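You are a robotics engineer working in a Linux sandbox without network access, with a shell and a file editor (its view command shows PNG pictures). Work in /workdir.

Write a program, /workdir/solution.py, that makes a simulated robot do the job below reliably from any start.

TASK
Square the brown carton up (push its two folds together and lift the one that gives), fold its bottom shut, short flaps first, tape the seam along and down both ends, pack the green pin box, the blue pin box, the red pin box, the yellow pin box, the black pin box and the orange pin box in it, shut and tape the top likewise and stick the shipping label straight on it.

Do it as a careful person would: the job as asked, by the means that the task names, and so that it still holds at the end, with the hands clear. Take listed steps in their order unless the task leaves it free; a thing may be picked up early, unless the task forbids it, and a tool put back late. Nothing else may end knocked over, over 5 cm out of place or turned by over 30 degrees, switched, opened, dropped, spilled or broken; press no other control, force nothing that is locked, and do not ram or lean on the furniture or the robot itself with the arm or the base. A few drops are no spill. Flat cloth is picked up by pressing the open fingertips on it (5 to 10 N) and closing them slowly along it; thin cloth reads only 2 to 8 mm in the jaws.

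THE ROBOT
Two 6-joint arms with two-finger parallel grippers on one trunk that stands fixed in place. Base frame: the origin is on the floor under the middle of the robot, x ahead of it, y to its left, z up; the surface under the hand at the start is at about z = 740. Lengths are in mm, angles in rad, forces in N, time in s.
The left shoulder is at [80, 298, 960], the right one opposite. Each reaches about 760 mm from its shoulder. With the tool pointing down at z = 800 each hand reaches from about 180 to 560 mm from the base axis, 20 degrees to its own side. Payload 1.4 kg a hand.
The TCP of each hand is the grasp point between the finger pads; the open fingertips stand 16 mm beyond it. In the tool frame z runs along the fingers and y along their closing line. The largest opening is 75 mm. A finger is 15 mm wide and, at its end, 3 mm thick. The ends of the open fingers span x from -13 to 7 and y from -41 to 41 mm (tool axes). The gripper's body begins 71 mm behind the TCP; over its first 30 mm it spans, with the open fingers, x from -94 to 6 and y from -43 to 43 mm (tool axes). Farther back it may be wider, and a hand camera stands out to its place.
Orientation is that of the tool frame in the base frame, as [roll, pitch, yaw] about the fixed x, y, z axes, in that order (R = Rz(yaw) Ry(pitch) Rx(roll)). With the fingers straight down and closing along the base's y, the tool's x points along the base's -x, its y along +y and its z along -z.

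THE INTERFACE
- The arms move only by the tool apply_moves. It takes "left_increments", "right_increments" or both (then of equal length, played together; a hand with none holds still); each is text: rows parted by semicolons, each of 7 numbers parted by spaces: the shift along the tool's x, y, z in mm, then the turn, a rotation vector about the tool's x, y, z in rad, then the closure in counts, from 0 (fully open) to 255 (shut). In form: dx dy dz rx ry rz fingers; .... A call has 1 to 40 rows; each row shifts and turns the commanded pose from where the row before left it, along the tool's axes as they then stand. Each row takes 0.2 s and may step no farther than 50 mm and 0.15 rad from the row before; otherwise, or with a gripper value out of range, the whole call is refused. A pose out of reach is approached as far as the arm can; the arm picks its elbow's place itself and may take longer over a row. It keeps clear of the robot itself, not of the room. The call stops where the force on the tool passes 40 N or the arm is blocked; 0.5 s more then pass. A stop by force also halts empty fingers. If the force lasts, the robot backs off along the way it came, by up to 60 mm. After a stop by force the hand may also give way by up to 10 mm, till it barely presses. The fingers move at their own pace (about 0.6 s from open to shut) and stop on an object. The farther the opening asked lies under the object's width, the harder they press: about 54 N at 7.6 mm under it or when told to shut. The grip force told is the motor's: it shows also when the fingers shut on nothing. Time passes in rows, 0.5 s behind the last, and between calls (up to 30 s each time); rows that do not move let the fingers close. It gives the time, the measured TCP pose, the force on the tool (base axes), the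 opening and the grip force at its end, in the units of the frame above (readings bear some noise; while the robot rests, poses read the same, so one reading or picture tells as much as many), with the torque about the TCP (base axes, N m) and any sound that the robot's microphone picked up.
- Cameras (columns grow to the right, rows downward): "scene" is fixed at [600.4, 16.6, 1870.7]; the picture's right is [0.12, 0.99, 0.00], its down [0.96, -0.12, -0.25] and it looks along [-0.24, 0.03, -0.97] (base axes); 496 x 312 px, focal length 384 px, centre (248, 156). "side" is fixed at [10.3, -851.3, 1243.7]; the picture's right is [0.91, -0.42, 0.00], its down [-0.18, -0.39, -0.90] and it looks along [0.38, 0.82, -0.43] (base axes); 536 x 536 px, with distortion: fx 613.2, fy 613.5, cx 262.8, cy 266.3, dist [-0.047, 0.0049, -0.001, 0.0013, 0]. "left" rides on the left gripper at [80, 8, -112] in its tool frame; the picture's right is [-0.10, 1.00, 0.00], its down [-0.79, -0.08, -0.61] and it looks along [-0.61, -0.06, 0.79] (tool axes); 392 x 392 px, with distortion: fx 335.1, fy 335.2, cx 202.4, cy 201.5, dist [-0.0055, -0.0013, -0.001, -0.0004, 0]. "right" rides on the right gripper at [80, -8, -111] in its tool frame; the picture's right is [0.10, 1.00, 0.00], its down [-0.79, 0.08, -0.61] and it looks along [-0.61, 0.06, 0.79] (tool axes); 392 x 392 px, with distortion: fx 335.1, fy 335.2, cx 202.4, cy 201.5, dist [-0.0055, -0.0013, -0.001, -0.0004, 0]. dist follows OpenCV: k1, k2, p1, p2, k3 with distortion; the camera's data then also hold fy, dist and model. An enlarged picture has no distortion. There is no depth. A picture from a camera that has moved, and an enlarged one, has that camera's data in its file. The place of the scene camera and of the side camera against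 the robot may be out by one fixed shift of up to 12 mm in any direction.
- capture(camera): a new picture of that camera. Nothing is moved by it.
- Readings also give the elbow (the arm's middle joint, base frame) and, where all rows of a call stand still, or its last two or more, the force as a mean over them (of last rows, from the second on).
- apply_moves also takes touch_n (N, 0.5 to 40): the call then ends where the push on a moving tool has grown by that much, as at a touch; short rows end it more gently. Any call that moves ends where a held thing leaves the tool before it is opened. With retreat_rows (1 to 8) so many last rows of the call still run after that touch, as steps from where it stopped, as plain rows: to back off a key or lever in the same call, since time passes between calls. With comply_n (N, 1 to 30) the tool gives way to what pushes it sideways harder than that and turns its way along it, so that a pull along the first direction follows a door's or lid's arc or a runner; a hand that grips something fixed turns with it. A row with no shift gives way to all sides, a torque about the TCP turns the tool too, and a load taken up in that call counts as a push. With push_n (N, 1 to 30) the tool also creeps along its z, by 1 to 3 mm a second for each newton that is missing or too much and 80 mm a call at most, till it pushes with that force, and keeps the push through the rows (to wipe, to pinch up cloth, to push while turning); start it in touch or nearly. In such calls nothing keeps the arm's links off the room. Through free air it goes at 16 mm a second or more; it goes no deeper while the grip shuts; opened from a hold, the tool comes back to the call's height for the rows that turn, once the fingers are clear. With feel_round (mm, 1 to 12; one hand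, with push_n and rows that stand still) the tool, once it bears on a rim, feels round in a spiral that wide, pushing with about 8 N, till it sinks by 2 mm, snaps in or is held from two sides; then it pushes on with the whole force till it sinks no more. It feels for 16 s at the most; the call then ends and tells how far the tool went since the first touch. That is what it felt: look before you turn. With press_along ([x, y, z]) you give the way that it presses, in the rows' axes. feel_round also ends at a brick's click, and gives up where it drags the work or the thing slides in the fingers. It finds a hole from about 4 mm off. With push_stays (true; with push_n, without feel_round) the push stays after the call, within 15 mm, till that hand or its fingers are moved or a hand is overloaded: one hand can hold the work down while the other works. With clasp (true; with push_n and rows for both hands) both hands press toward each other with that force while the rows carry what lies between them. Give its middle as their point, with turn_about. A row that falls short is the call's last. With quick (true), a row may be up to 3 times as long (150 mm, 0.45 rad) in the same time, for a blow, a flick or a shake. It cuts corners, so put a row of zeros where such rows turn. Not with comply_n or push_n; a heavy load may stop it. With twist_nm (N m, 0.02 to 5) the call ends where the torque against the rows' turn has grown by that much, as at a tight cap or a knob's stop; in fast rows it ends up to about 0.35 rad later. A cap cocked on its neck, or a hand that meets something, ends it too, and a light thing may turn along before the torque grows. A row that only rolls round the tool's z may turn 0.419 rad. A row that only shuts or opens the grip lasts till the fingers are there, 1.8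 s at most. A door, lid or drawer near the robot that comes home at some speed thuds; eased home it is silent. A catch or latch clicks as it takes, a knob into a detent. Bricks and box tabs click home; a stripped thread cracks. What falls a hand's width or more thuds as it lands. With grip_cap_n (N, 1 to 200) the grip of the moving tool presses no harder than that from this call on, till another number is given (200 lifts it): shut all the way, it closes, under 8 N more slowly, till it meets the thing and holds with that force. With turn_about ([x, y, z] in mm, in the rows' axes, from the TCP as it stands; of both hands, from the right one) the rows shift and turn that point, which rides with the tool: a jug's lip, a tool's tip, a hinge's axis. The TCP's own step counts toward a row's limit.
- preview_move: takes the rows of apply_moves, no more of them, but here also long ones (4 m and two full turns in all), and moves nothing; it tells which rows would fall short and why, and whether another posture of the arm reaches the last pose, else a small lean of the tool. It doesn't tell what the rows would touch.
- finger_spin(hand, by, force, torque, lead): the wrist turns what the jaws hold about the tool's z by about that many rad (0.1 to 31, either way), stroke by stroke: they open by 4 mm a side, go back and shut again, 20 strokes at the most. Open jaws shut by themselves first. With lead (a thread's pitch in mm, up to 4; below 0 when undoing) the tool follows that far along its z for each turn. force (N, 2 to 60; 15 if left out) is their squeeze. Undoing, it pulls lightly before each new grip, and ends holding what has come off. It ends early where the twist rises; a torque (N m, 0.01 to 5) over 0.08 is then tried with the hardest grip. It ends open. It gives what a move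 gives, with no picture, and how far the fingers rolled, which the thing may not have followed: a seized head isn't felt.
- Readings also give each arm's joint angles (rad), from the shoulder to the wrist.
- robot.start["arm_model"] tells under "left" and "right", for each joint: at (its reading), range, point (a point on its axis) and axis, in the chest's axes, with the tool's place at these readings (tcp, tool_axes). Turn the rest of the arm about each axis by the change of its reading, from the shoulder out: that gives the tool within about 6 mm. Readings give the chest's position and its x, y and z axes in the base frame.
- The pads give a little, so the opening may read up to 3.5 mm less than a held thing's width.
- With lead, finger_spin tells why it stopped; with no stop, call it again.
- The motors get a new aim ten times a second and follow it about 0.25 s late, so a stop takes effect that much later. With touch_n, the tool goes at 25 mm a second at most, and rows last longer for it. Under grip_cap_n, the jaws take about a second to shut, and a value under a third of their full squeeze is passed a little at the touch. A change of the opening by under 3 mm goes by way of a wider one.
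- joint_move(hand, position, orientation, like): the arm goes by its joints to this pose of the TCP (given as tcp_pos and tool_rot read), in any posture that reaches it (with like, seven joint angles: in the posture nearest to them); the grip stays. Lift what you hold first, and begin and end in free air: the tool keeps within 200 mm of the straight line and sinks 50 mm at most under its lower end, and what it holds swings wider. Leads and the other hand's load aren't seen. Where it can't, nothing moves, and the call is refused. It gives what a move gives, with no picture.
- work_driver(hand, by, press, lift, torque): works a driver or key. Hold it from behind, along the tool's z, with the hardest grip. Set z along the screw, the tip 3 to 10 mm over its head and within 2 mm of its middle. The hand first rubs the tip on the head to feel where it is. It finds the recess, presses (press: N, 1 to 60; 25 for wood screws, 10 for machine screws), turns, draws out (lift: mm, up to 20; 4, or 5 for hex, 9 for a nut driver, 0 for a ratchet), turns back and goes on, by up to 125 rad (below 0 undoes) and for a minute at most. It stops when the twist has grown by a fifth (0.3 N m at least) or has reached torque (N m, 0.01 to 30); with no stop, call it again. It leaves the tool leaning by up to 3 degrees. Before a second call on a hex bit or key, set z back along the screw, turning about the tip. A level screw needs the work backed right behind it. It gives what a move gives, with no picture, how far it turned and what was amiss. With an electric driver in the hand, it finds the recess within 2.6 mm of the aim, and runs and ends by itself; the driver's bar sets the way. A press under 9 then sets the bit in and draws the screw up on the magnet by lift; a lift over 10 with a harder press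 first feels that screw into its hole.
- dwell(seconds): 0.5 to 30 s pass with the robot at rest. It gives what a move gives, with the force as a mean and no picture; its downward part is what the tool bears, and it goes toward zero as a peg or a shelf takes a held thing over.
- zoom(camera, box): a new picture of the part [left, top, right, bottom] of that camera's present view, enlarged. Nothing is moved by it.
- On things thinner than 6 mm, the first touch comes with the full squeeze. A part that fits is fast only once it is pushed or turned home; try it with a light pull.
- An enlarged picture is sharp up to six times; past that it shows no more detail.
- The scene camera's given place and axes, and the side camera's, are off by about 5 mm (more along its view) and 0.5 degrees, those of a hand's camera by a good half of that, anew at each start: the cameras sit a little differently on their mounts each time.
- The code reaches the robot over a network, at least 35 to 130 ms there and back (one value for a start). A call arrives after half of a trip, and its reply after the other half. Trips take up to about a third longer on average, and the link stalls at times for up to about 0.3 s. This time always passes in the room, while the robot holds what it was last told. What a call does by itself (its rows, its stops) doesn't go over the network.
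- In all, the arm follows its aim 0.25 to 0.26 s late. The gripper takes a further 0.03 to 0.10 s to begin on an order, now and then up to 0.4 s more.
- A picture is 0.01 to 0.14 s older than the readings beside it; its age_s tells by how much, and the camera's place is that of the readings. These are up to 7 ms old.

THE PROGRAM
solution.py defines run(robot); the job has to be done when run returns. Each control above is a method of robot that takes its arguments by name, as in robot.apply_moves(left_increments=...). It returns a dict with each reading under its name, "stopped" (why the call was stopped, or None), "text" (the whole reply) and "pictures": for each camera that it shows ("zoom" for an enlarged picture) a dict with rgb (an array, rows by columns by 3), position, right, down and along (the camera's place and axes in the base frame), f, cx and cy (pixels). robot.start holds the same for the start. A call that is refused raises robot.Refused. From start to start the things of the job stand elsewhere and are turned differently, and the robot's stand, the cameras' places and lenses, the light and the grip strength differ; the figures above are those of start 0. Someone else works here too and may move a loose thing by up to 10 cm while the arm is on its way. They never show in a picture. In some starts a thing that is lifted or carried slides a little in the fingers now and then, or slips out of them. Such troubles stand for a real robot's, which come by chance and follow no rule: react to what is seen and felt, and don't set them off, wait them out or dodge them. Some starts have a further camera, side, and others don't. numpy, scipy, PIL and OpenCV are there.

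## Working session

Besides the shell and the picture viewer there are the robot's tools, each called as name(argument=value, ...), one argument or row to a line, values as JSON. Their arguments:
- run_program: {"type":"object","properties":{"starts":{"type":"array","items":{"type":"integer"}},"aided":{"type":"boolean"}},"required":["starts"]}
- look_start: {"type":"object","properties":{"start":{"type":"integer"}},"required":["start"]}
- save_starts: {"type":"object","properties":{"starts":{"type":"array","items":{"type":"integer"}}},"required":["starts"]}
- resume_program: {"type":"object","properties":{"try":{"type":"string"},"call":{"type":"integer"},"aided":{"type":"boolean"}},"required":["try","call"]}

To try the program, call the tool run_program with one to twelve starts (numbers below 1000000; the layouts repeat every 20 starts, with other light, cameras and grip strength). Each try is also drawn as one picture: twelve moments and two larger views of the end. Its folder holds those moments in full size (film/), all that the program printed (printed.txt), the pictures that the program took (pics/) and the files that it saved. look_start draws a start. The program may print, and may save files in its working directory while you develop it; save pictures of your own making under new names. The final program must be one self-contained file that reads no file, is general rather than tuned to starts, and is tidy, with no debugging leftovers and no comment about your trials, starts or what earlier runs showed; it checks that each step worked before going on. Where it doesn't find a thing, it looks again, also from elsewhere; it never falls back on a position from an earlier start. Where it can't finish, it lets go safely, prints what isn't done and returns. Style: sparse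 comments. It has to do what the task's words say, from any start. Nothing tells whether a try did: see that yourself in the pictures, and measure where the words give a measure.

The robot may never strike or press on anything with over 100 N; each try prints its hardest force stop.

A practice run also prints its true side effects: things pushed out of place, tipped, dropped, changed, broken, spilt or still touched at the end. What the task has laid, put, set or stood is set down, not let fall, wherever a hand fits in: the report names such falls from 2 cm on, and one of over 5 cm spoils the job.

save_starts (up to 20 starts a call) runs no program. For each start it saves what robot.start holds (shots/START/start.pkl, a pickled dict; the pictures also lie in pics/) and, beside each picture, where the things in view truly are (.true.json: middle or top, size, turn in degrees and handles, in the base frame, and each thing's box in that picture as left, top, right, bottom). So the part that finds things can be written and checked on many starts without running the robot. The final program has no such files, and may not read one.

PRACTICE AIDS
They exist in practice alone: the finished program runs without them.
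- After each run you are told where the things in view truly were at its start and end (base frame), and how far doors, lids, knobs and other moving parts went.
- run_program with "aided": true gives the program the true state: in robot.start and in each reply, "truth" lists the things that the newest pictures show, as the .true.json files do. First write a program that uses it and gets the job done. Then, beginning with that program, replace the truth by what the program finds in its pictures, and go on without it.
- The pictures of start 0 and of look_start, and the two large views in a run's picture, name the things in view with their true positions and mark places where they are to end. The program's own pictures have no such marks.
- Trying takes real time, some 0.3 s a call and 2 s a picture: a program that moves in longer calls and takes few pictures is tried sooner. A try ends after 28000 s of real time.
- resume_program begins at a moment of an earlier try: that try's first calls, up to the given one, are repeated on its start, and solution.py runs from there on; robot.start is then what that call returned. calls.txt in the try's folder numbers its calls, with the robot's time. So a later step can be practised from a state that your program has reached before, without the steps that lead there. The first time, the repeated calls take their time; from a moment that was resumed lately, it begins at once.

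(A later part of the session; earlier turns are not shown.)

run_program(
  starts=[64,69,73,75],
)

```text
start 64: the program ran to its end; ended at 1785 s after 961 calls; force stops 0; side effects: none; picture: runs/061_start64/film.png
truly, at the start (base frame, mm): brown carton middle [304.0, -27.0, 742.0], turned -82.0 degrees; pin box middle [208.0, 188.0, 755.0], turned 95.0 degrees; brown carton inside top [262.0, -33.0, 823.0], turned -82.0 degrees; pin box middle [288.0, 354.0, 755.0], turned 60.0 degrees; pin box middle [316.0, 188.0, 755.0], turned 138.0 degrees; pin box middle [529.0, 258.0, 755.0], turned -24.0 degrees; pin box middle [435.0, 200.0, 755.0], turned -101.0 degrees; pin box middle [562.0, 366.0, 755.0], turned -151.0 degrees; shipping label middle [413.0, -562.0, 815.0], turned -109.0 degrees; brown carton left wall middle [300.0, 3.0, 748.0], turned to 2.0 degrees (shut 90.0, open 0.0); brown carton left bottom flap middle [215.0, -9.0, 748.0], turned to 0.0 degrees (shut 90.0, open 0.0); brown carton front bottom flap middle [216.0, -39.0, 742.0], turned to 0.0 degrees (shut 90.0, open 0.0); brown carton back wall middle [326.0, -185.0, 751.0], turned to 178.0 degrees (shut 90.0, open 0.0); brown carton back bottom flap middle [238.0, -198.0, 751.0], turned to 0.0 degrees (shut 90.0, open 0.0); brown carton left top flap middle [384.0, 14.0, 748.0], turned to 0.0 degrees (shut 90.0, open 0.0); brown carton front top flap middle [392.0, -15.0, 742.0], turned to 0.0 degrees (shut 90.0, open 0.0)
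truly, at the end (base frame, mm): brown carton middle [412.0, -50.0, 790.0], turned -88.0 degrees; pin box middle [303.0, -118.0, 762.0], turned 89.0 degrees; brown carton inside top [330.0, -52.0, 748.0], turned -88.0 degrees; pin box middle [365.0, -117.0, 762.0], turned -89.0 degrees; pin box middle [357.0, -34.0, 761.0], turned 91.0 degrees; pin box middle [296.0, -35.0, 761.0], turned -89.0 degrees; pin box middle [362.0, -64.0, 792.0], turned 93.0 degrees; pin box middle [302.0, -62.0, 792.0], turned 95.0 degrees; shipping label middle [299.0, -51.0, 840.0], turned 1.0 degrees; red tape gun middle [390.0, -400.0, 769.0], turned -4.0 degrees; label feeder middle [438.0, -571.0, 777.0], turned -109.0 degrees; brown carton right wall middle [333.0, -163.0, 790.0], turned to 90.5 degrees (shut 90.0, open 0.0); brown carton right top flap middle [332.0, -123.0, 834.0], turned to 89.7 degrees (shut 90.0, open 0.0)
truly, parts that move: brown carton left wall turns from 90 (shut) to 0 (open) degrees: 2 at the start, 2 to 135 on the way, 90.5 at the end; brown carton left bottom flap turns from 90 (shut) to 0 (open) degrees: 0 at the start, 0 to 171.6 on the way, 89.7 at the end; brown carton front bottom flap turns from 90 (shut) to 0 (open) degrees: 0 at the start, -8.9 to 90.4 on the way, 90 at the end; brown carton back wall turns from 90 (shut) to 0 (open) degrees: 178 at the start, 45 to 178 on the way, 89.5 at the end; brown carton back bottom flap turns from 90 (shut) to 0 (open) degrees: 0 at the start, -22.4 to 90.4 on the way, 90 at the end; brown carton left top flap turns from 90 (shut) to 0 (open) degrees: 0 at the start, -1.5 to 90 on the way, 89.7 at the end; brown carton front top flap turns from 90 (shut) to 0 (open) degrees: 0 at the start, -2.3 to 90.3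 on the way, 90 at the end; door lever turns from 0 (shut) to 40 (open) degrees: -0 at the start, -0 to -0 on the way, -0 at the end

start 69: the program ran to its end; ended at 1144 s after 667 calls; force stops 0; side effects: none; picture: runs/061_start69/film.png
truly, at the start (base frame, mm): brown carton middle [302.0, 130.0, 742.0], turned -90.0 degrees; pin box middle [315.0, 465.0, 755.0], turned -4.0 degrees; brown carton inside top [260.0, 130.0, 823.0], turned -90.0 degrees; pin box middle [385.0, 287.0, 755.0], turned 0.0 degrees; pin box middle [436.0, 457.0, 755.0], turned 110.0 degrees; pin box middle [298.0, 385.0, 755.0], turned 14.0 degrees; pin box middle [250.0, 300.0, 755.0], turned -20.0 degrees; pin box middle [521.0, 387.0, 755.0], turned -75.0 degrees; shipping label middle [246.0, -429.0, 815.0], turned -80.0 degrees; brown carton back wall middle [301.0, -30.0, 751.0], turned to 178.0 degrees (shut 90.0, open 0.0); brown carton back bottom flap middle [212.0, -29.0, 751.0], turned to 0.0 degrees (shut 90.0, open 0.0); brown carton front bottom flap middle [213.0, 131.0, 742.0], turned to 0.0 degrees (shut 90.0, open 0.0); brown carton left wall middle [302.0, 160.0, 748.0], turned to 2.0 degrees (shut 90.0, open 0.0); brown carton back top flap middle [390.0, -30.0, 751.0], turned to 0.0 degrees (shut 90.0, open 0.0); brown carton left bottom flap middle [217.0, 161.0, 748.0], turned to 0.0 degrees (shut 90.0, open 0.0); brown carton front top flap middle [391.0, 130.0, 742.0], turned to 0.0 degrees (shut 90.0, open 0.0)
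truly, at the end (base frame, mm): brown carton middle [410.0, -35.0, 790.0], turned -87.0 degrees; pin box middle [367.0, -106.0, 762.0], turned -86.0 degrees; brown carton inside top [329.0, -40.0, 748.0], turned -87.0 degrees; pin box middle [303.0, -111.0, 762.0], turned -88.0 degrees; pin box middle [355.0, -18.0, 761.0], turned 94.0 degrees; pin box middle [295.0, -24.0, 761.0], turned -85.0 degrees; pin box middle [359.0, -51.0, 792.0], turned -85.0 degrees; pin box middle [297.0, -51.0, 792.0], turned 95.0 degrees; shipping label middle [301.0, -37.0, 840.0], turned 3.0 degrees; label feeder middle [271.0, -425.0, 777.0], turned -80.0 degrees
truly, parts that move: brown carton back wall turns from 90 (shut) to 0 (open) degrees: 178 at the start, 45 to 178 on the way, 91.5 at the end; brown carton back bottom flap turns from 90 (shut) to 0 (open) degrees: 0 at the start, -18.3 to 90.5 on the way, 90 at the end; brown carton front bottom flap turns from 90 (shut) to 0 (open) degrees: 0 at the start, -9 to 90.5 on the way, 90 at the end; brown carton left wall turns from 90 (shut) to 0 (open) degrees: 2 at the start, 2 to 135 on the way, 88.5 at the end; brown carton back top flap turns from 90 (shut) to 0 (open) degrees: 0 at the start, -2 to 90.3 on the way, 90 at the end; brown carton left bottom flap turns from 90 (shut) to 0 (open) degrees: 0 at the start, 0 to 171.7 on the way, 89.7 at the end; brown carton front top flap turns from 90 (shut) to 0 (open) degrees: 0 at the start, -3.9 to 90.3 on the way, 90 at the end; brown carton left top flap turns from 90 (shut) to 0 (open) degrees: 0 at the start, -1.3 to 90.4 on the way, 89.7 at the end

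start 73: the program ran to its end; ended at 1370 s after 797 calls; force stops 8, the hardest at 45 N; side effects: none; picture: runs/061_start73/film.png
truly, at the start (base frame, mm): brown carton middle [358.0, 127.0, 742.0], turned -81.0 degrees; pin box middle [258.0, 306.0, 755.0], turned -110.0 degrees; brown carton inside top [317.0, 121.0, 823.0], turned -81.0 degrees; pin box middle [275.0, 438.0, 755.0], turned -63.0 degrees; pin box middle [352.0, 324.0, 755.0], turned -133.0 degrees; pin box middle [429.0, 436.0, 755.0], turned 61.0 degrees; pin box middle [471.0, 329.0, 755.0], turned -12.0 degrees; pin box middle [538.0, 463.0, 755.0], turned -144.0 degrees; shipping label middle [481.0, -416.0, 815.0], turned -112.0 degrees; brown carton back bottom flap middle [295.0, -45.0, 751.0], turned to 0.0 degrees (shut 90.0, open 0.0); brown carton back wall middle [383.0, -31.0, 751.0], turned to 178.0 degrees (shut 90.0, open 0.0); brown carton front bottom flap middle [270.0, 113.0, 742.0], turned to 0.0 degrees (shut 90.0, open 0.0); brown carton left bottom flap middle [270.0, 144.0, 748.0], turned to 0.0 degrees (shut 90.0, open 0.0); brown carton left wall middle [354.0, 157.0, 748.0], turned to 2.0 degrees (shut 90.0, open 0.0); brown carton back top flap middle [471.0, -17.0, 751.0], turned to 0.0 degrees (shut 90.0, open 0.0); brown carton front top flap middle [446.0, 141.0, 742.0], turned to 0.0 degrees (shut 90.0, open 0.0)
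truly, at the end (base frame, mm): brown carton middle [469.0, -24.0, 790.0], turned -60.0 degrees; pin box middle [465.0, -111.0, 762.0], turned 122.0 degrees; brown carton inside top [398.0, -65.0, 748.0], turned -60.0 degrees; pin box middle [415.0, -29.0, 761.0], turned 121.0 degrees; pin box middle [411.0, -139.0, 762.0], turned 121.0 degrees; pin box middle [367.0, -68.0, 761.0], turned -58.0 degrees; pin box middle [428.0, -47.0, 790.0], turned -58.0 degrees; pin box middle [390.0, -98.0, 792.0], turned 124.0 degrees; shipping label middle [481.0, -416.0, 815.0], turned -112.0 degrees; label feeder middle [505.0, -426.0, 777.0], turned -112.0 degrees; brown carton back top flap middle [334.0, -109.0, 878.0], turned to 5.9 degrees (shut 90.0, open 0.0)
truly, parts that move: brown carton back bottom flap turns from 90 (shut) to 0 (open) degrees: 0 at the start, -16.5 to 90.4 on the way, 90 at the end; brown carton back wall turns from 90 (shut) to 0 (open) degrees: 178 at the start, 45 to 178 on the way, 92.2 at the end; brown carton front bottom flap turns from 90 (shut) to 0 (open) degrees: 0 at the start, -10.4 to 90.5 on the way, 90 at the end; brown carton left bottom flap turns from 90 (shut) to 0 (open) degrees: 0 at the start, 0 to 172 on the way, 89.7 at the end; brown carton left wall turns from 90 (shut) to 0 (open) degrees: 2 at the start, 2 to 135 on the way, 87.8 at the end; brown carton back top flap turns from 90 (shut) to 0 (open) degrees: 0 at the start, 0 to 7.6 on the way, 5.9 at the end; brown carton front top flap turns from 90 (shut) to 0 (open) degrees: 0 at the start, -3.2 to 4.6 on the way, -0.6 at the end; brown carton left top flap turns from 90 (shut) to 0 (open) degrees: 0 at the start, -1.3 to 2.3 on the way, 1.5 at the end
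Stopped: stopped in row 2 (left hand): the force on the tool passed its limit at 43 N (the readings are from after the stop); the commanded pose is now the measured one. Not done: shut and tape the top; turn the carton for the label; stick the label on.

start 75: the program ran to its end; ended at 1322 s after 755 calls; force stops 0; side effects: none; picture: runs/061_start75/film.png
truly, at the start (base frame, mm): brown carton middle [321.0, -110.0, 742.0], turned -84.0 degrees; pin box middle [270.0, 356.0, 755.0], turned -1.0 degrees; brown carton inside top [279.0, -114.0, 823.0], turned -84.0 degrees; pin box middle [215.0, 266.0, 755.0], turned 0.0 degrees; pin box middle [366.0, 126.0, 755.0], turned -8.0 degrees; pin box middle [257.0, 178.0, 755.0], turned -174.0 degrees; pin box middle [545.0, 170.0, 755.0], turned 96.0 degrees; pin box middle [399.0, 295.0, 755.0], turned 83.0 degrees; shipping label middle [383.0, -643.0, 815.0], turned -77.0 degrees; brown carton left bottom flap middle [233.0, -89.0, 748.0], turned to 0.0 degrees (shut 90.0, open 0.0); brown carton left wall middle [318.0, -80.0, 748.0], turned to 2.0 degrees (shut 90.0, open 0.0); brown carton front bottom flap middle [233.0, -119.0, 742.0], turned to 0.0 degrees (shut 90.0, open 0.0); brown carton left top flap middle [402.0, -70.0, 748.0], turned to 0.0 degrees (shut 90.0, open 0.0); brown carton front top flap middle [409.0, -100.0, 742.0], turned to 0.0 degrees (shut 90.0, open 0.0); brown carton back bottom flap middle [251.0, -278.0, 751.0], turned to 0.0 degrees (shut 90.0, open 0.0); brown carton back wall middle [339.0, -268.0, 751.0], turned to 178.0 degrees (shut 90.0, open 0.0)
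truly, at the end (base frame, mm): brown carton middle [412.0, -38.0, 790.0], turned -88.0 degrees; pin box middle [365.0, -107.0, 762.0], turned -89.0 degrees; brown carton inside top [330.0, -40.0, 748.0], turned -88.0 degrees; pin box middle [303.0, -108.0, 762.0], turned -92.0 degrees; pin box middle [357.0, -23.0, 761.0], turned -89.0 degrees; pin box middle [295.0, -20.0, 761.0], turned 92.0 degrees; pin box middle [362.0, -56.0, 792.0], turned 92.0 degrees; pin box middle [297.0, -53.0, 792.0], turned 94.0 degrees; shipping label middle [298.0, -35.0, 840.0], turned 2.0 degrees; red tape gun middle [411.0, -478.0, 769.0], turned 3.0 degrees; label feeder middle [408.0, -637.0, 777.0], turned -77.0 degrees
truly, parts that move: brown carton left bottom flap turns from 90 (shut) to 0 (open) degrees: 0 at the start, 0 to 170.5 on the way, 89.7 at the end; brown carton left wall turns from 90 (shut) to 0 (open) degrees: 2 at the start, 2 to 135 on the way, 89.6 at the end; brown carton front bottom flap turns from 90 (shut) to 0 (open) degrees: 0 at the start, -4.6 to 90.5 on the way, 90 at the end; brown carton left top flap turns from 90 (shut) to 0 (open) degrees: 0 at the start, -1.2 to 90 on the way, 89.7 at the end; brown carton front top flap turns from 90 (shut) to 0 (open) degrees: 0 at the start, -8.4 to 90.3 on the way, 90 at the end; brown carton back bottom flap turns from 90 (shut) to 0 (open) degrees: 0 at the start, -27.8 to 90.5 on the way, 90 at the end; brown carton back wall turns from 90 (shut) to 0 (open) degrees: 178 at the start, 45 to 178 on the way, 90.4 at the end; brown carton back top flap turns from 90 (shut) to 0 (open) degrees: 0 at the start, -1.5 to 90.3 on the way, 90 at the end
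```

```bash
cd /workdir; ls runs/061_start73; grep -n -i "stop" runs/061_start73/calls.txt | cut -c1-200 | head -20; sed -n 520,662p src/g_carton.py
```

```text
calls.txt
film
film.png
pics
printed.txt
solution.py
        """Gives poses of the right hand on the near long flap, leaning so that it clears that flap and the robot."""
        R = self.R
        places = [(0, -8, 20, 45), (0, -15, 0, 45), (0, 20, 10, 70)] if backing else [(0, 66, 24, 95), (0, 66, 0, 95)]

        def hand(option, angle, radius, out=0.0, back=100):
            lean, along, roll = option
            place = vec(-80, v - back, hinge) + ry(rad(angle)) @ vec(-6 - out, 0, radius)
            way = vec(math.tan(rad(lean - angle / 9)), along, -1)
            return self.carton @ tip(place, way, -X) @ pose(rz(rad(roll)))

        def worth(option, floor):
            cost = abs(np.subtract(option, (55, 0.7, 0))) @ [0.004, 0.2, 0.002]
            poses = [hand(option, *p) for p in places + [(0, 66, 10, 95), (45, 63), (90, 60)]]
            ease = self.ease(R, poses, ("arm", "carton"), floor + cost)
            if ease > floor + cost:
                flap = [block(self.carton, -83, -80, -110, 110, hinge, hinge + 80)]
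                balls = R.balls(R.ik(poses[1]))
                ease = min(ease, 0.5 + outside(balls[15:22], flap) / 10, between(balls, self.L.balls()) / 30)
            return ease - cost

        option, ease = best_of(itertools.product((55, 47, 40, 33), (0.7, 0.35, 1.1, 1.6), (0, -45, 45, -90, 90)), worth)
        self.note("clasp", option, ease)
        return lambda *place: hand(option, *place)

    def fold_far_flap(self, hinge, v, along):
        """Bends the far long flap in a pinch, which pushes the carton nowhere."""
        L = self.L
        L.fingers = counts(40)
        self.travel({L: self.on_far_flap(hinge, 0, 0, 3, 105, 0, v, along)})
        self.settle(L)
        self.move({L: self.on_far_flap(hinge, 0, 0, 3, 60, 0, v, along)}, step=15)
        self.grip(L, 0)
        self.note("pinch", L.gap)
        need(self.holds(L, 3, 2), "the fingers missed the far flap")
        L.push(-5 * Z)
        self.move({L: [self.on_far_flap(hinge, a, a, 3, 60, 0, v, along) for a in (10, 20, 30, 40, 58)]}, turn=0.09, rest=2)
        self.bent = True
        self.note("far55")

    def shut_bottom(self):
        self.fold_far_flap(HINGE_INVERTED, 40, 0.7)
        self.shut_longs(HINGE_INVERTED, 40, True)

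    def shut_top(self):
        """The right fingers hold both short flaps down until the far long flap lies over them."""
        L, R, C = self.L, self.R, self.carton

        def on_short(arm, angle, radius, out=0.0, y=None):
            place = vec(-32 * arm.side, -110 * arm.side, HINGE_UPRIGHT - 4) + rx(-arm.side * rad(angle)) @ vec(
                0, -arm.side * (6 + out), radius)
            if arm is L:
                return C @ tip(place, vec(0, -1.2, -1), Y)
            return C @ tip([place[0], place[1] if y is None else y, place[2] - 3 * (angle >= 90)], vec(0.42, 0, -1), -X)

        def arcs(*angles, out=0.0):
            return {L: [on_short(L, a * 1.1, 58 - a / 12, out) for a in angles], R: [on_short(R, a, 68, out) for a in angles]}

        L.fingers = R.fingers = 255
        self.travel({arm: p[0] for arm, p in arcs(0, out=28).items()})
        self.settle(L, R)
        self.move(arcs(0, out=4), step=12)
        for a, b in ((0, 45), (45, 90)):
            for arm in (L, R):
                arm.push(C[:3, :3] @ rx(-arm.side * rad(b - 20)) @ (3 * arm.side * Y))
            self.move(arcs(*np.linspace(a, b, 4)), step=8)
        self.note("shorts", L.where(C), R.where(C))
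        for opening in (25, 50, 75):
            R.fingers = counts(opening)
            R.push(-3 * Z)
            self.move({R: on_short(R, 90, 68, 0, -42 + 0.56 * opening)}, step=7)
        self.settle(R, tolerance=3, tries=1)
        self.note("across", L.where(C), R.where(C))
        R.push(-6 * Z)
        L.push()
        self.move({L: [on_short(L, 90, 50, 12), shifted(on_short(L, 90, 30, 60), 30 * C[:3, 1])], R: R.aim})
        self.note("held", R.where(C))
        self.fold_far_flap(HINGE_UPRIGHT, 85, 1.1)
        R.push()
        self.move({R: [shifted(R.aim, C[:3, :3] @ vec(*d)) for d in ((-10, 0, 22), (-22, -50, 70), (-40, -90, 100))]})
        self.shut_longs(HINGE_UPRIGHT, 85, True)

    def shut_longs(self, hinge, v, pinched):
        """The far flap is bent already; the left hand ends holding both long flaps down.

        The empty carton would slide, so the right hand backs it."""
        L, R, C = self.L, self.R, self.carton[:3, :3]
        empty = hinge == HINGE_INVERTED

        def far(angle, lean, opening, radius=60, out=0.0):
            return self.on_far_flap(hinge, angle, lean, opening, radius, out, v,
                                    np.interp(lean, [10, 58], [0.45, 1.1]) if v > 60 else 0.7)

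        if not pinched:
            L.fingers = 255
            self.travel({L: far(15, 10, 0, 66, 20)})
        R.fingers = 255
        near = self.near_flap_hand(hinge, v, empty)
        self.travel({R: near(0, -8, 20, 45) if empty else near(0, 66, 24, 95)})
        if empty:
            self.move({R: near(0, -15, -1, 45)}, step=8, rest=2)
            R.push(C @ vec(2.5, 0, 0))
        L.push(C @ vec(-2.5, 0, -7) * (1 if pinched else 0.5))
        if pinched:
            L.fingers = counts(36)
            self.move({L: [far(60, 52, 18), far(63, 40, 36), far(70, 25, 36)], R: R.aim}, turn=0.12, step=10, rest=1)
            L.fingers = counts(58)
        else:
            self.move({L: [far(a, 10, 0, 64, 3) for a in (15, 35, 55, 70)], R: R.aim}, step=10, rest=1)
        opening = 58 if pinched else 0
        L.push(-9 * Z)
        R.push()
        self.move({L: [far(80, 10, opening), far(90, -5, opening)], R: R.aim}, turn=0.12, step=10, rest=1)
        self.note("far80", L.where(self.carton))
        need(self.lies_at(L, hinge + 8, 13), "the far flap did not go down")
        L.fingers = 255
        L.push(-15 * Z)
        self.move({L: [far(90, -10, opening / 2, 56, 3), far(90, -15, 0, 54, 3)], R: R.aim}, turn=0.12, step=10, rest=3)
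        self.note("far90", L.where(self.carton))
        need(self.lies_at(L, hinge + 4), "the far flap does not lie flat")
        self.move({R: [near(0, 20, 10, 70)] * empty + [near(0, 66, 10, 95)]})
        for a, b, f in ((0, 30, 4), (30, 60, 5), (60, 90, 9)):
            force = ry(rad(b)) @ X * f * (1 if empty else 1.25)
            R.push(C @ force)
            L.push(C @ vec(-0.7 * force[0], 0, -20 if b < 90 else -16))
            self.move({R: [near(t, 66 - t / 15) for t in np.linspace(a, b, 4)], L: L.aim}, step=8, rest=2)
        for f in (14, 18):
            if not self.lies_at(R, hinge, 7):
                R.push(-f * Z)
                self.move({R: R.aim}, rest=3)
        self.note("near90", L.where(self.carton), R.where(self.carton))
        need(self.lies_at(R, hinge + 2, 10) and R.where(self.carton)[0] > -50, "the near flap does not lie flat")
        L.fingers = counts(50)
        self.move({L: [far(90, lean, opening, 54, 3) for lean, opening in ((-14, 25), (-8, 50), (0, 50))]}, step=8, rest=2)
        R.push()
        self.move({R: shifted(R.aim, C @ vec(-70, -15, 35))})

    def check_shut(self, hinge):
        self.note("shut", self.L.where(self.carton))
        need(self.lies_at(self.L, hinge + 4), "the long flaps do not lie flat")
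        self.locate(top_edges(hinge + 3) + [(0, 0, -110, 110, hinge + 3)], busy=self.L, least=0.13)

    def lies_at(self, arm, height, tolerance=8.0):
        return abs(arm.where(self.carton)[2] - height) < tolerance
```

View /workdir/runs/061_start73/film.png

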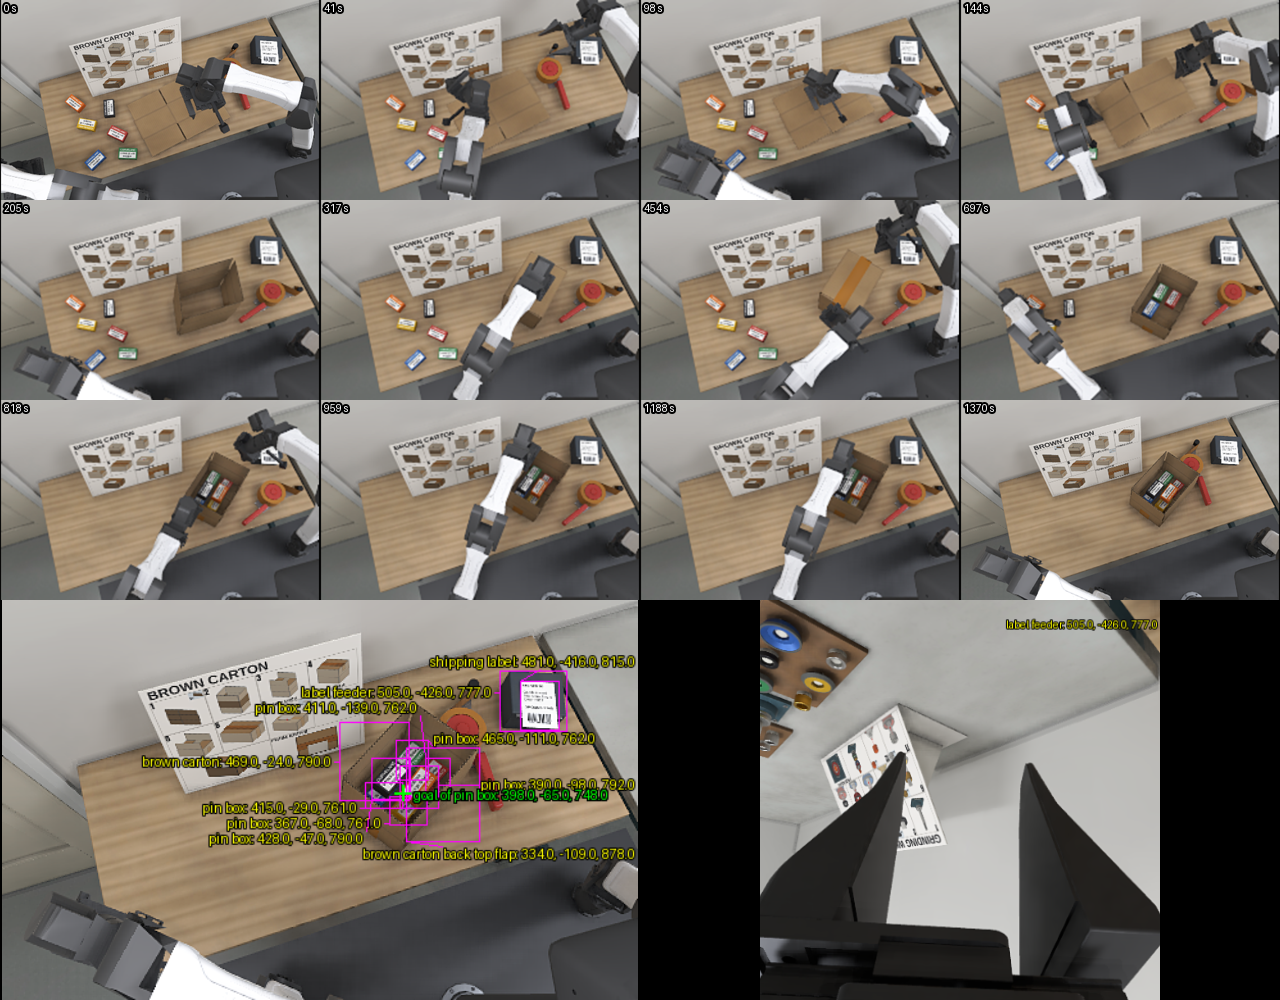

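```bash
cd /workdir; sed -n 1,5p runs/061_start73/calls.txt | cut -c1-200; awk 'NR>520 && NR<640' runs/061_start73/calls.txt | cut -c1-120 | head -130; ls runs/061_start73/film runs/061_start73/pics | tr '\n' ' ' | cut -c1-3000
```

```text
1 0.8 s joint_move
2 1.6 s joint_move
3 5.2 s apply_moves
4 5.2 s zoom
5 5.3 s zoom
521 917.9 s apply_moves
522 918.8 s apply_moves
523 919.8 s apply_moves
524 925.0 s apply_moves
525 925.0 s zoom
526 930.6 s apply_moves
527 931.4 s apply_moves
528 932.2 s apply_moves
529 933.0 s apply_moves
530 933.9 s apply_moves
531 936.5 s apply_moves
532 939.1 s apply_moves
533 940.1 s apply_moves
534 941.0 s apply_moves
535 941.8 s joint_move
536 946.4 s apply_moves
537 947.8 s apply_moves
538 948.5 s joint_move
539 952.8 s apply_moves
540 952.8 s zoom
541 958.3 s apply_moves
542 959.1 s apply_moves
543 959.8 s apply_moves
544 960.6 s apply_moves
545 961.8 s apply_moves
546 962.7 s apply_moves
547 964.7 s apply_moves
548 965.4 s apply_moves
549 966.2 s apply_moves
550 967.2 s apply_moves
551 968.1 s apply_moves
552 973.3 s apply_moves
553 973.4 s zoom
554 978.9 s apply_moves
555 979.6 s apply_moves
556 980.4 s apply_moves
557 981.2 s apply_moves
558 982.3 s apply_moves
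559 983.3 s apply_moves
560 985.2 s apply_moves
561 986.0 s apply_moves
562 986.8 s apply_moves
563 987.7 s apply_moves
564 988.7 s apply_moves
565 993.9 s apply_moves
566 993.9 s zoom
567 999.6 s apply_moves
568 1000.5 s apply_moves
569 1001.5 s apply_moves
570 1004.0 s apply_moves
571 1006.6 s apply_moves
572 1007.6 s apply_moves
573 1008.5 s apply_moves
574 1009.3 s joint_move
575 1013.9 s apply_moves
576 1015.5 s apply_moves
577 1016.2 s joint_move
578 1020.4 s apply_moves
579 1020.5 s zoom
580 1026.0 s apply_moves
581 1026.8 s apply_moves
582 1027.6 s apply_moves
583 1028.4 s apply_moves
584 1029.5 s apply_moves
585 1030.5 s apply_moves
586 1032.5 s apply_moves
587 1033.3 s apply_moves
588 1034.0 s apply_moves
589 1035.0 s apply_moves
590 1036.0 s apply_moves
591 1041.2 s apply_moves
592 1041.2 s zoom
593 1046.8 s apply_moves
594 1047.5 s apply_moves
595 1048.3 s apply_moves
596 1049.0 s apply_moves
597 1050.2 s apply_moves
598 1051.3 s apply_moves
599 1053.3 s apply_moves
600 1054.1 s apply_moves
601 1054.8 s apply_moves
602 1055.8 s apply_moves
603 1056.7 s apply_moves
604 1061.9 s apply_moves
605 1062.0 s zoom
606 1067.7 s apply_moves
607 1068.6 s apply_moves
608 1069.5 s apply_moves
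609 1072.1 s apply_moves
610 1074.7 s apply_moves
611 1075.5 s apply_moves
612 1076.5 s apply_moves
613 1077.2 s joint_move
614 1081.8 s apply_moves
615 1083.2 s apply_moves
616 1084.0 s joint_move
617 1088.4 s apply_moves
618 1088.4 s zoom
619 1093.9 s apply_moves
620 1094.7 s apply_moves
621 1095.9 s apply_moves
622 1096.8 s apply_moves
623 1098.8 s apply_moves
624 1099.5 s apply_moves
625 1100.3 s apply_moves
626 1101.2 s apply_moves
627 1102.2 s apply_moves
628 1107.4 s apply_moves
629 1107.4 s zoom
630 1113.0 s apply_moves
631 1113.7 s apply_moves
632 1114.5 s apply_moves
633 1115.2 s apply_moves
634 1116.4 s apply_moves
635 1117.3 s apply_moves
636 1119.3 s apply_moves
637 1120.1 s apply_moves
638 1120.8 s apply_moves
639 1121.8 s apply_moves
runs/061_start73/film: 00_0s.png 01_41s.png 02_98s.png 03_144s.png 04_205s.png 05_317s.png 06_454s.png 07_697s.png 08_818s.png 09_959s.png 10_1188s.png 11_1370s.png  runs/061_start73/pics: 000_left.json 000_left.png 000_right.json 000_right.png 000_scene.json 000_scene.png 000_side.json 000_side.png 005_zoom.json 005_zoom.png 006_zoom.json 006_zoom.png 007_zoom.json 007_zoom.png 008_zoom.json 008_zoom.png 011_zoom.json 011_zoom.png 012_zoom.json 012_zoom.png 015_zoom.json 015_zoom.png 016_zoom.json 016_zoom.png 018_zoom.json 018_zoom.png 019_zoom.json 019_zoom.png 022_zoom.json 022_zoom.png 023_zoom.json 023_zoom.png 025_zoom.json 025_zoom.png 026_zoom.json 026_zoom.png 029_zoom.json 029_zoom.png 030_zoom.json 030_zoom.png 031_zoom.json 031_zoom.png 033_zoom.json 033_zoom.png 034_zoom.json 034_zoom.png 037_zoom.json 037_zoom.png 038_zoom.json 038_zoom.png 041_zoom.json 041_zoom.png 046_zoom.json 046_zoom.png 060_zoom.json 060_zoom.png 063_zoom.json 063_zoom.png 074_zoom.json 074_zoom.png 119_zoom.json 119_zoom.png 140_zoom.json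 140_zoom.png 155_zoom.json 155_zoom.png 170_zoom.json 170_zoom.png 171_zoom.json 171_zoom.png 184_zoom.json 184_zoom.png 205_zoom.json 205_zoom.png 206_zoom.json 206_zoom.png 210_zoom.json 210_zoom.png 212_zoom.json 212_zoom.png 217_zoom.json 217_zoom.png 288_zoom.json 288_zoom.png 302_zoom.json 302_zoom.png 318_zoom.json 318_zoom.png 336_zoom.json 336_zoom.png 337_zoom.json 337_zoom.png 349_zoom.json 349_zoom.png 350_zoom.json 350_zoom.png 351_zoom.json 351_zoom.png 354_zoom.json 354_zoom.png 370_zoom.json 370_zoom.png 372_zoom.json 372_zoom.png 374_zoom.json 374_zoom.png 376_zoom.json 376_zoom.png 382_zoom.json 382_zoom.png 398_zoom.json 398_zoom.png 399_zoom.json 399_zoom.png 402_zoom.json 402_zoom.png 415_zoom.json 415_zoom.png 417_zoom.json 417_zoom.png 419_zoom.json 419_zoom.png 421_zoom.json 421_zoom.png 424_zoom.json 424_zoom.png 438_zoom.json 438_zoom.png 439_zoom.json 439_zoom.png 442_zoom.json 442_zoom.png 459_zoom.json 459_zoom.png 460_zoom.json 460_zoom.png 463_zoom.json 463_zoom.png 479_zoom.json 479_zoom.png 480_zoom.json 480_zoom.png 484_zoom.json 484_zoom.png 501_zoom.json 501_zoom.png 512_zoom.json 512_zoom.png 528_zoom.json 528_zoom.png 539_zoom.json 539_zoom.png 553_zoom.json 553_zoom.png 565_zoom.json 565_zoom.png 578_zoom.json 578_zoom.png 593_zoom.json 593_zoom.png 607_zoom.json 607_zoom.png 620_zoom.json 620_zoom.png 634_zoom.json 634_zoom.png 647_zoom.json 647_zoom.png 660_zoom.json 660_zoom.png 674_zoom.json 674_zoom.png 685_zoom.json 685_zoom.png 699_zoom.json 699_zoom.png 714_zoom.json 714_zoom.png 725_zoom.json 725_zoom.png 739_zoom.json 739_zoom.png 751_zoom.json 751_zoom.png 764_zoom.json 764_zoom.png 768_zoom.json 768_zoom.png 771_zoom.json 771_zoom.png 775_zoom.json 775_zoom.png 785_zoom.json 785_zoom.png 789_zoom.json 789_zoom.png 791_zoom.json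 791_zoom.png 795_zoom.json 795_zoom.png 820_zoom.json 820_zoom.png 824_zoom.json 824_zoom.png 832_zoom.json 832_zoom.png 836_zoom.json 836_zoom.png
```

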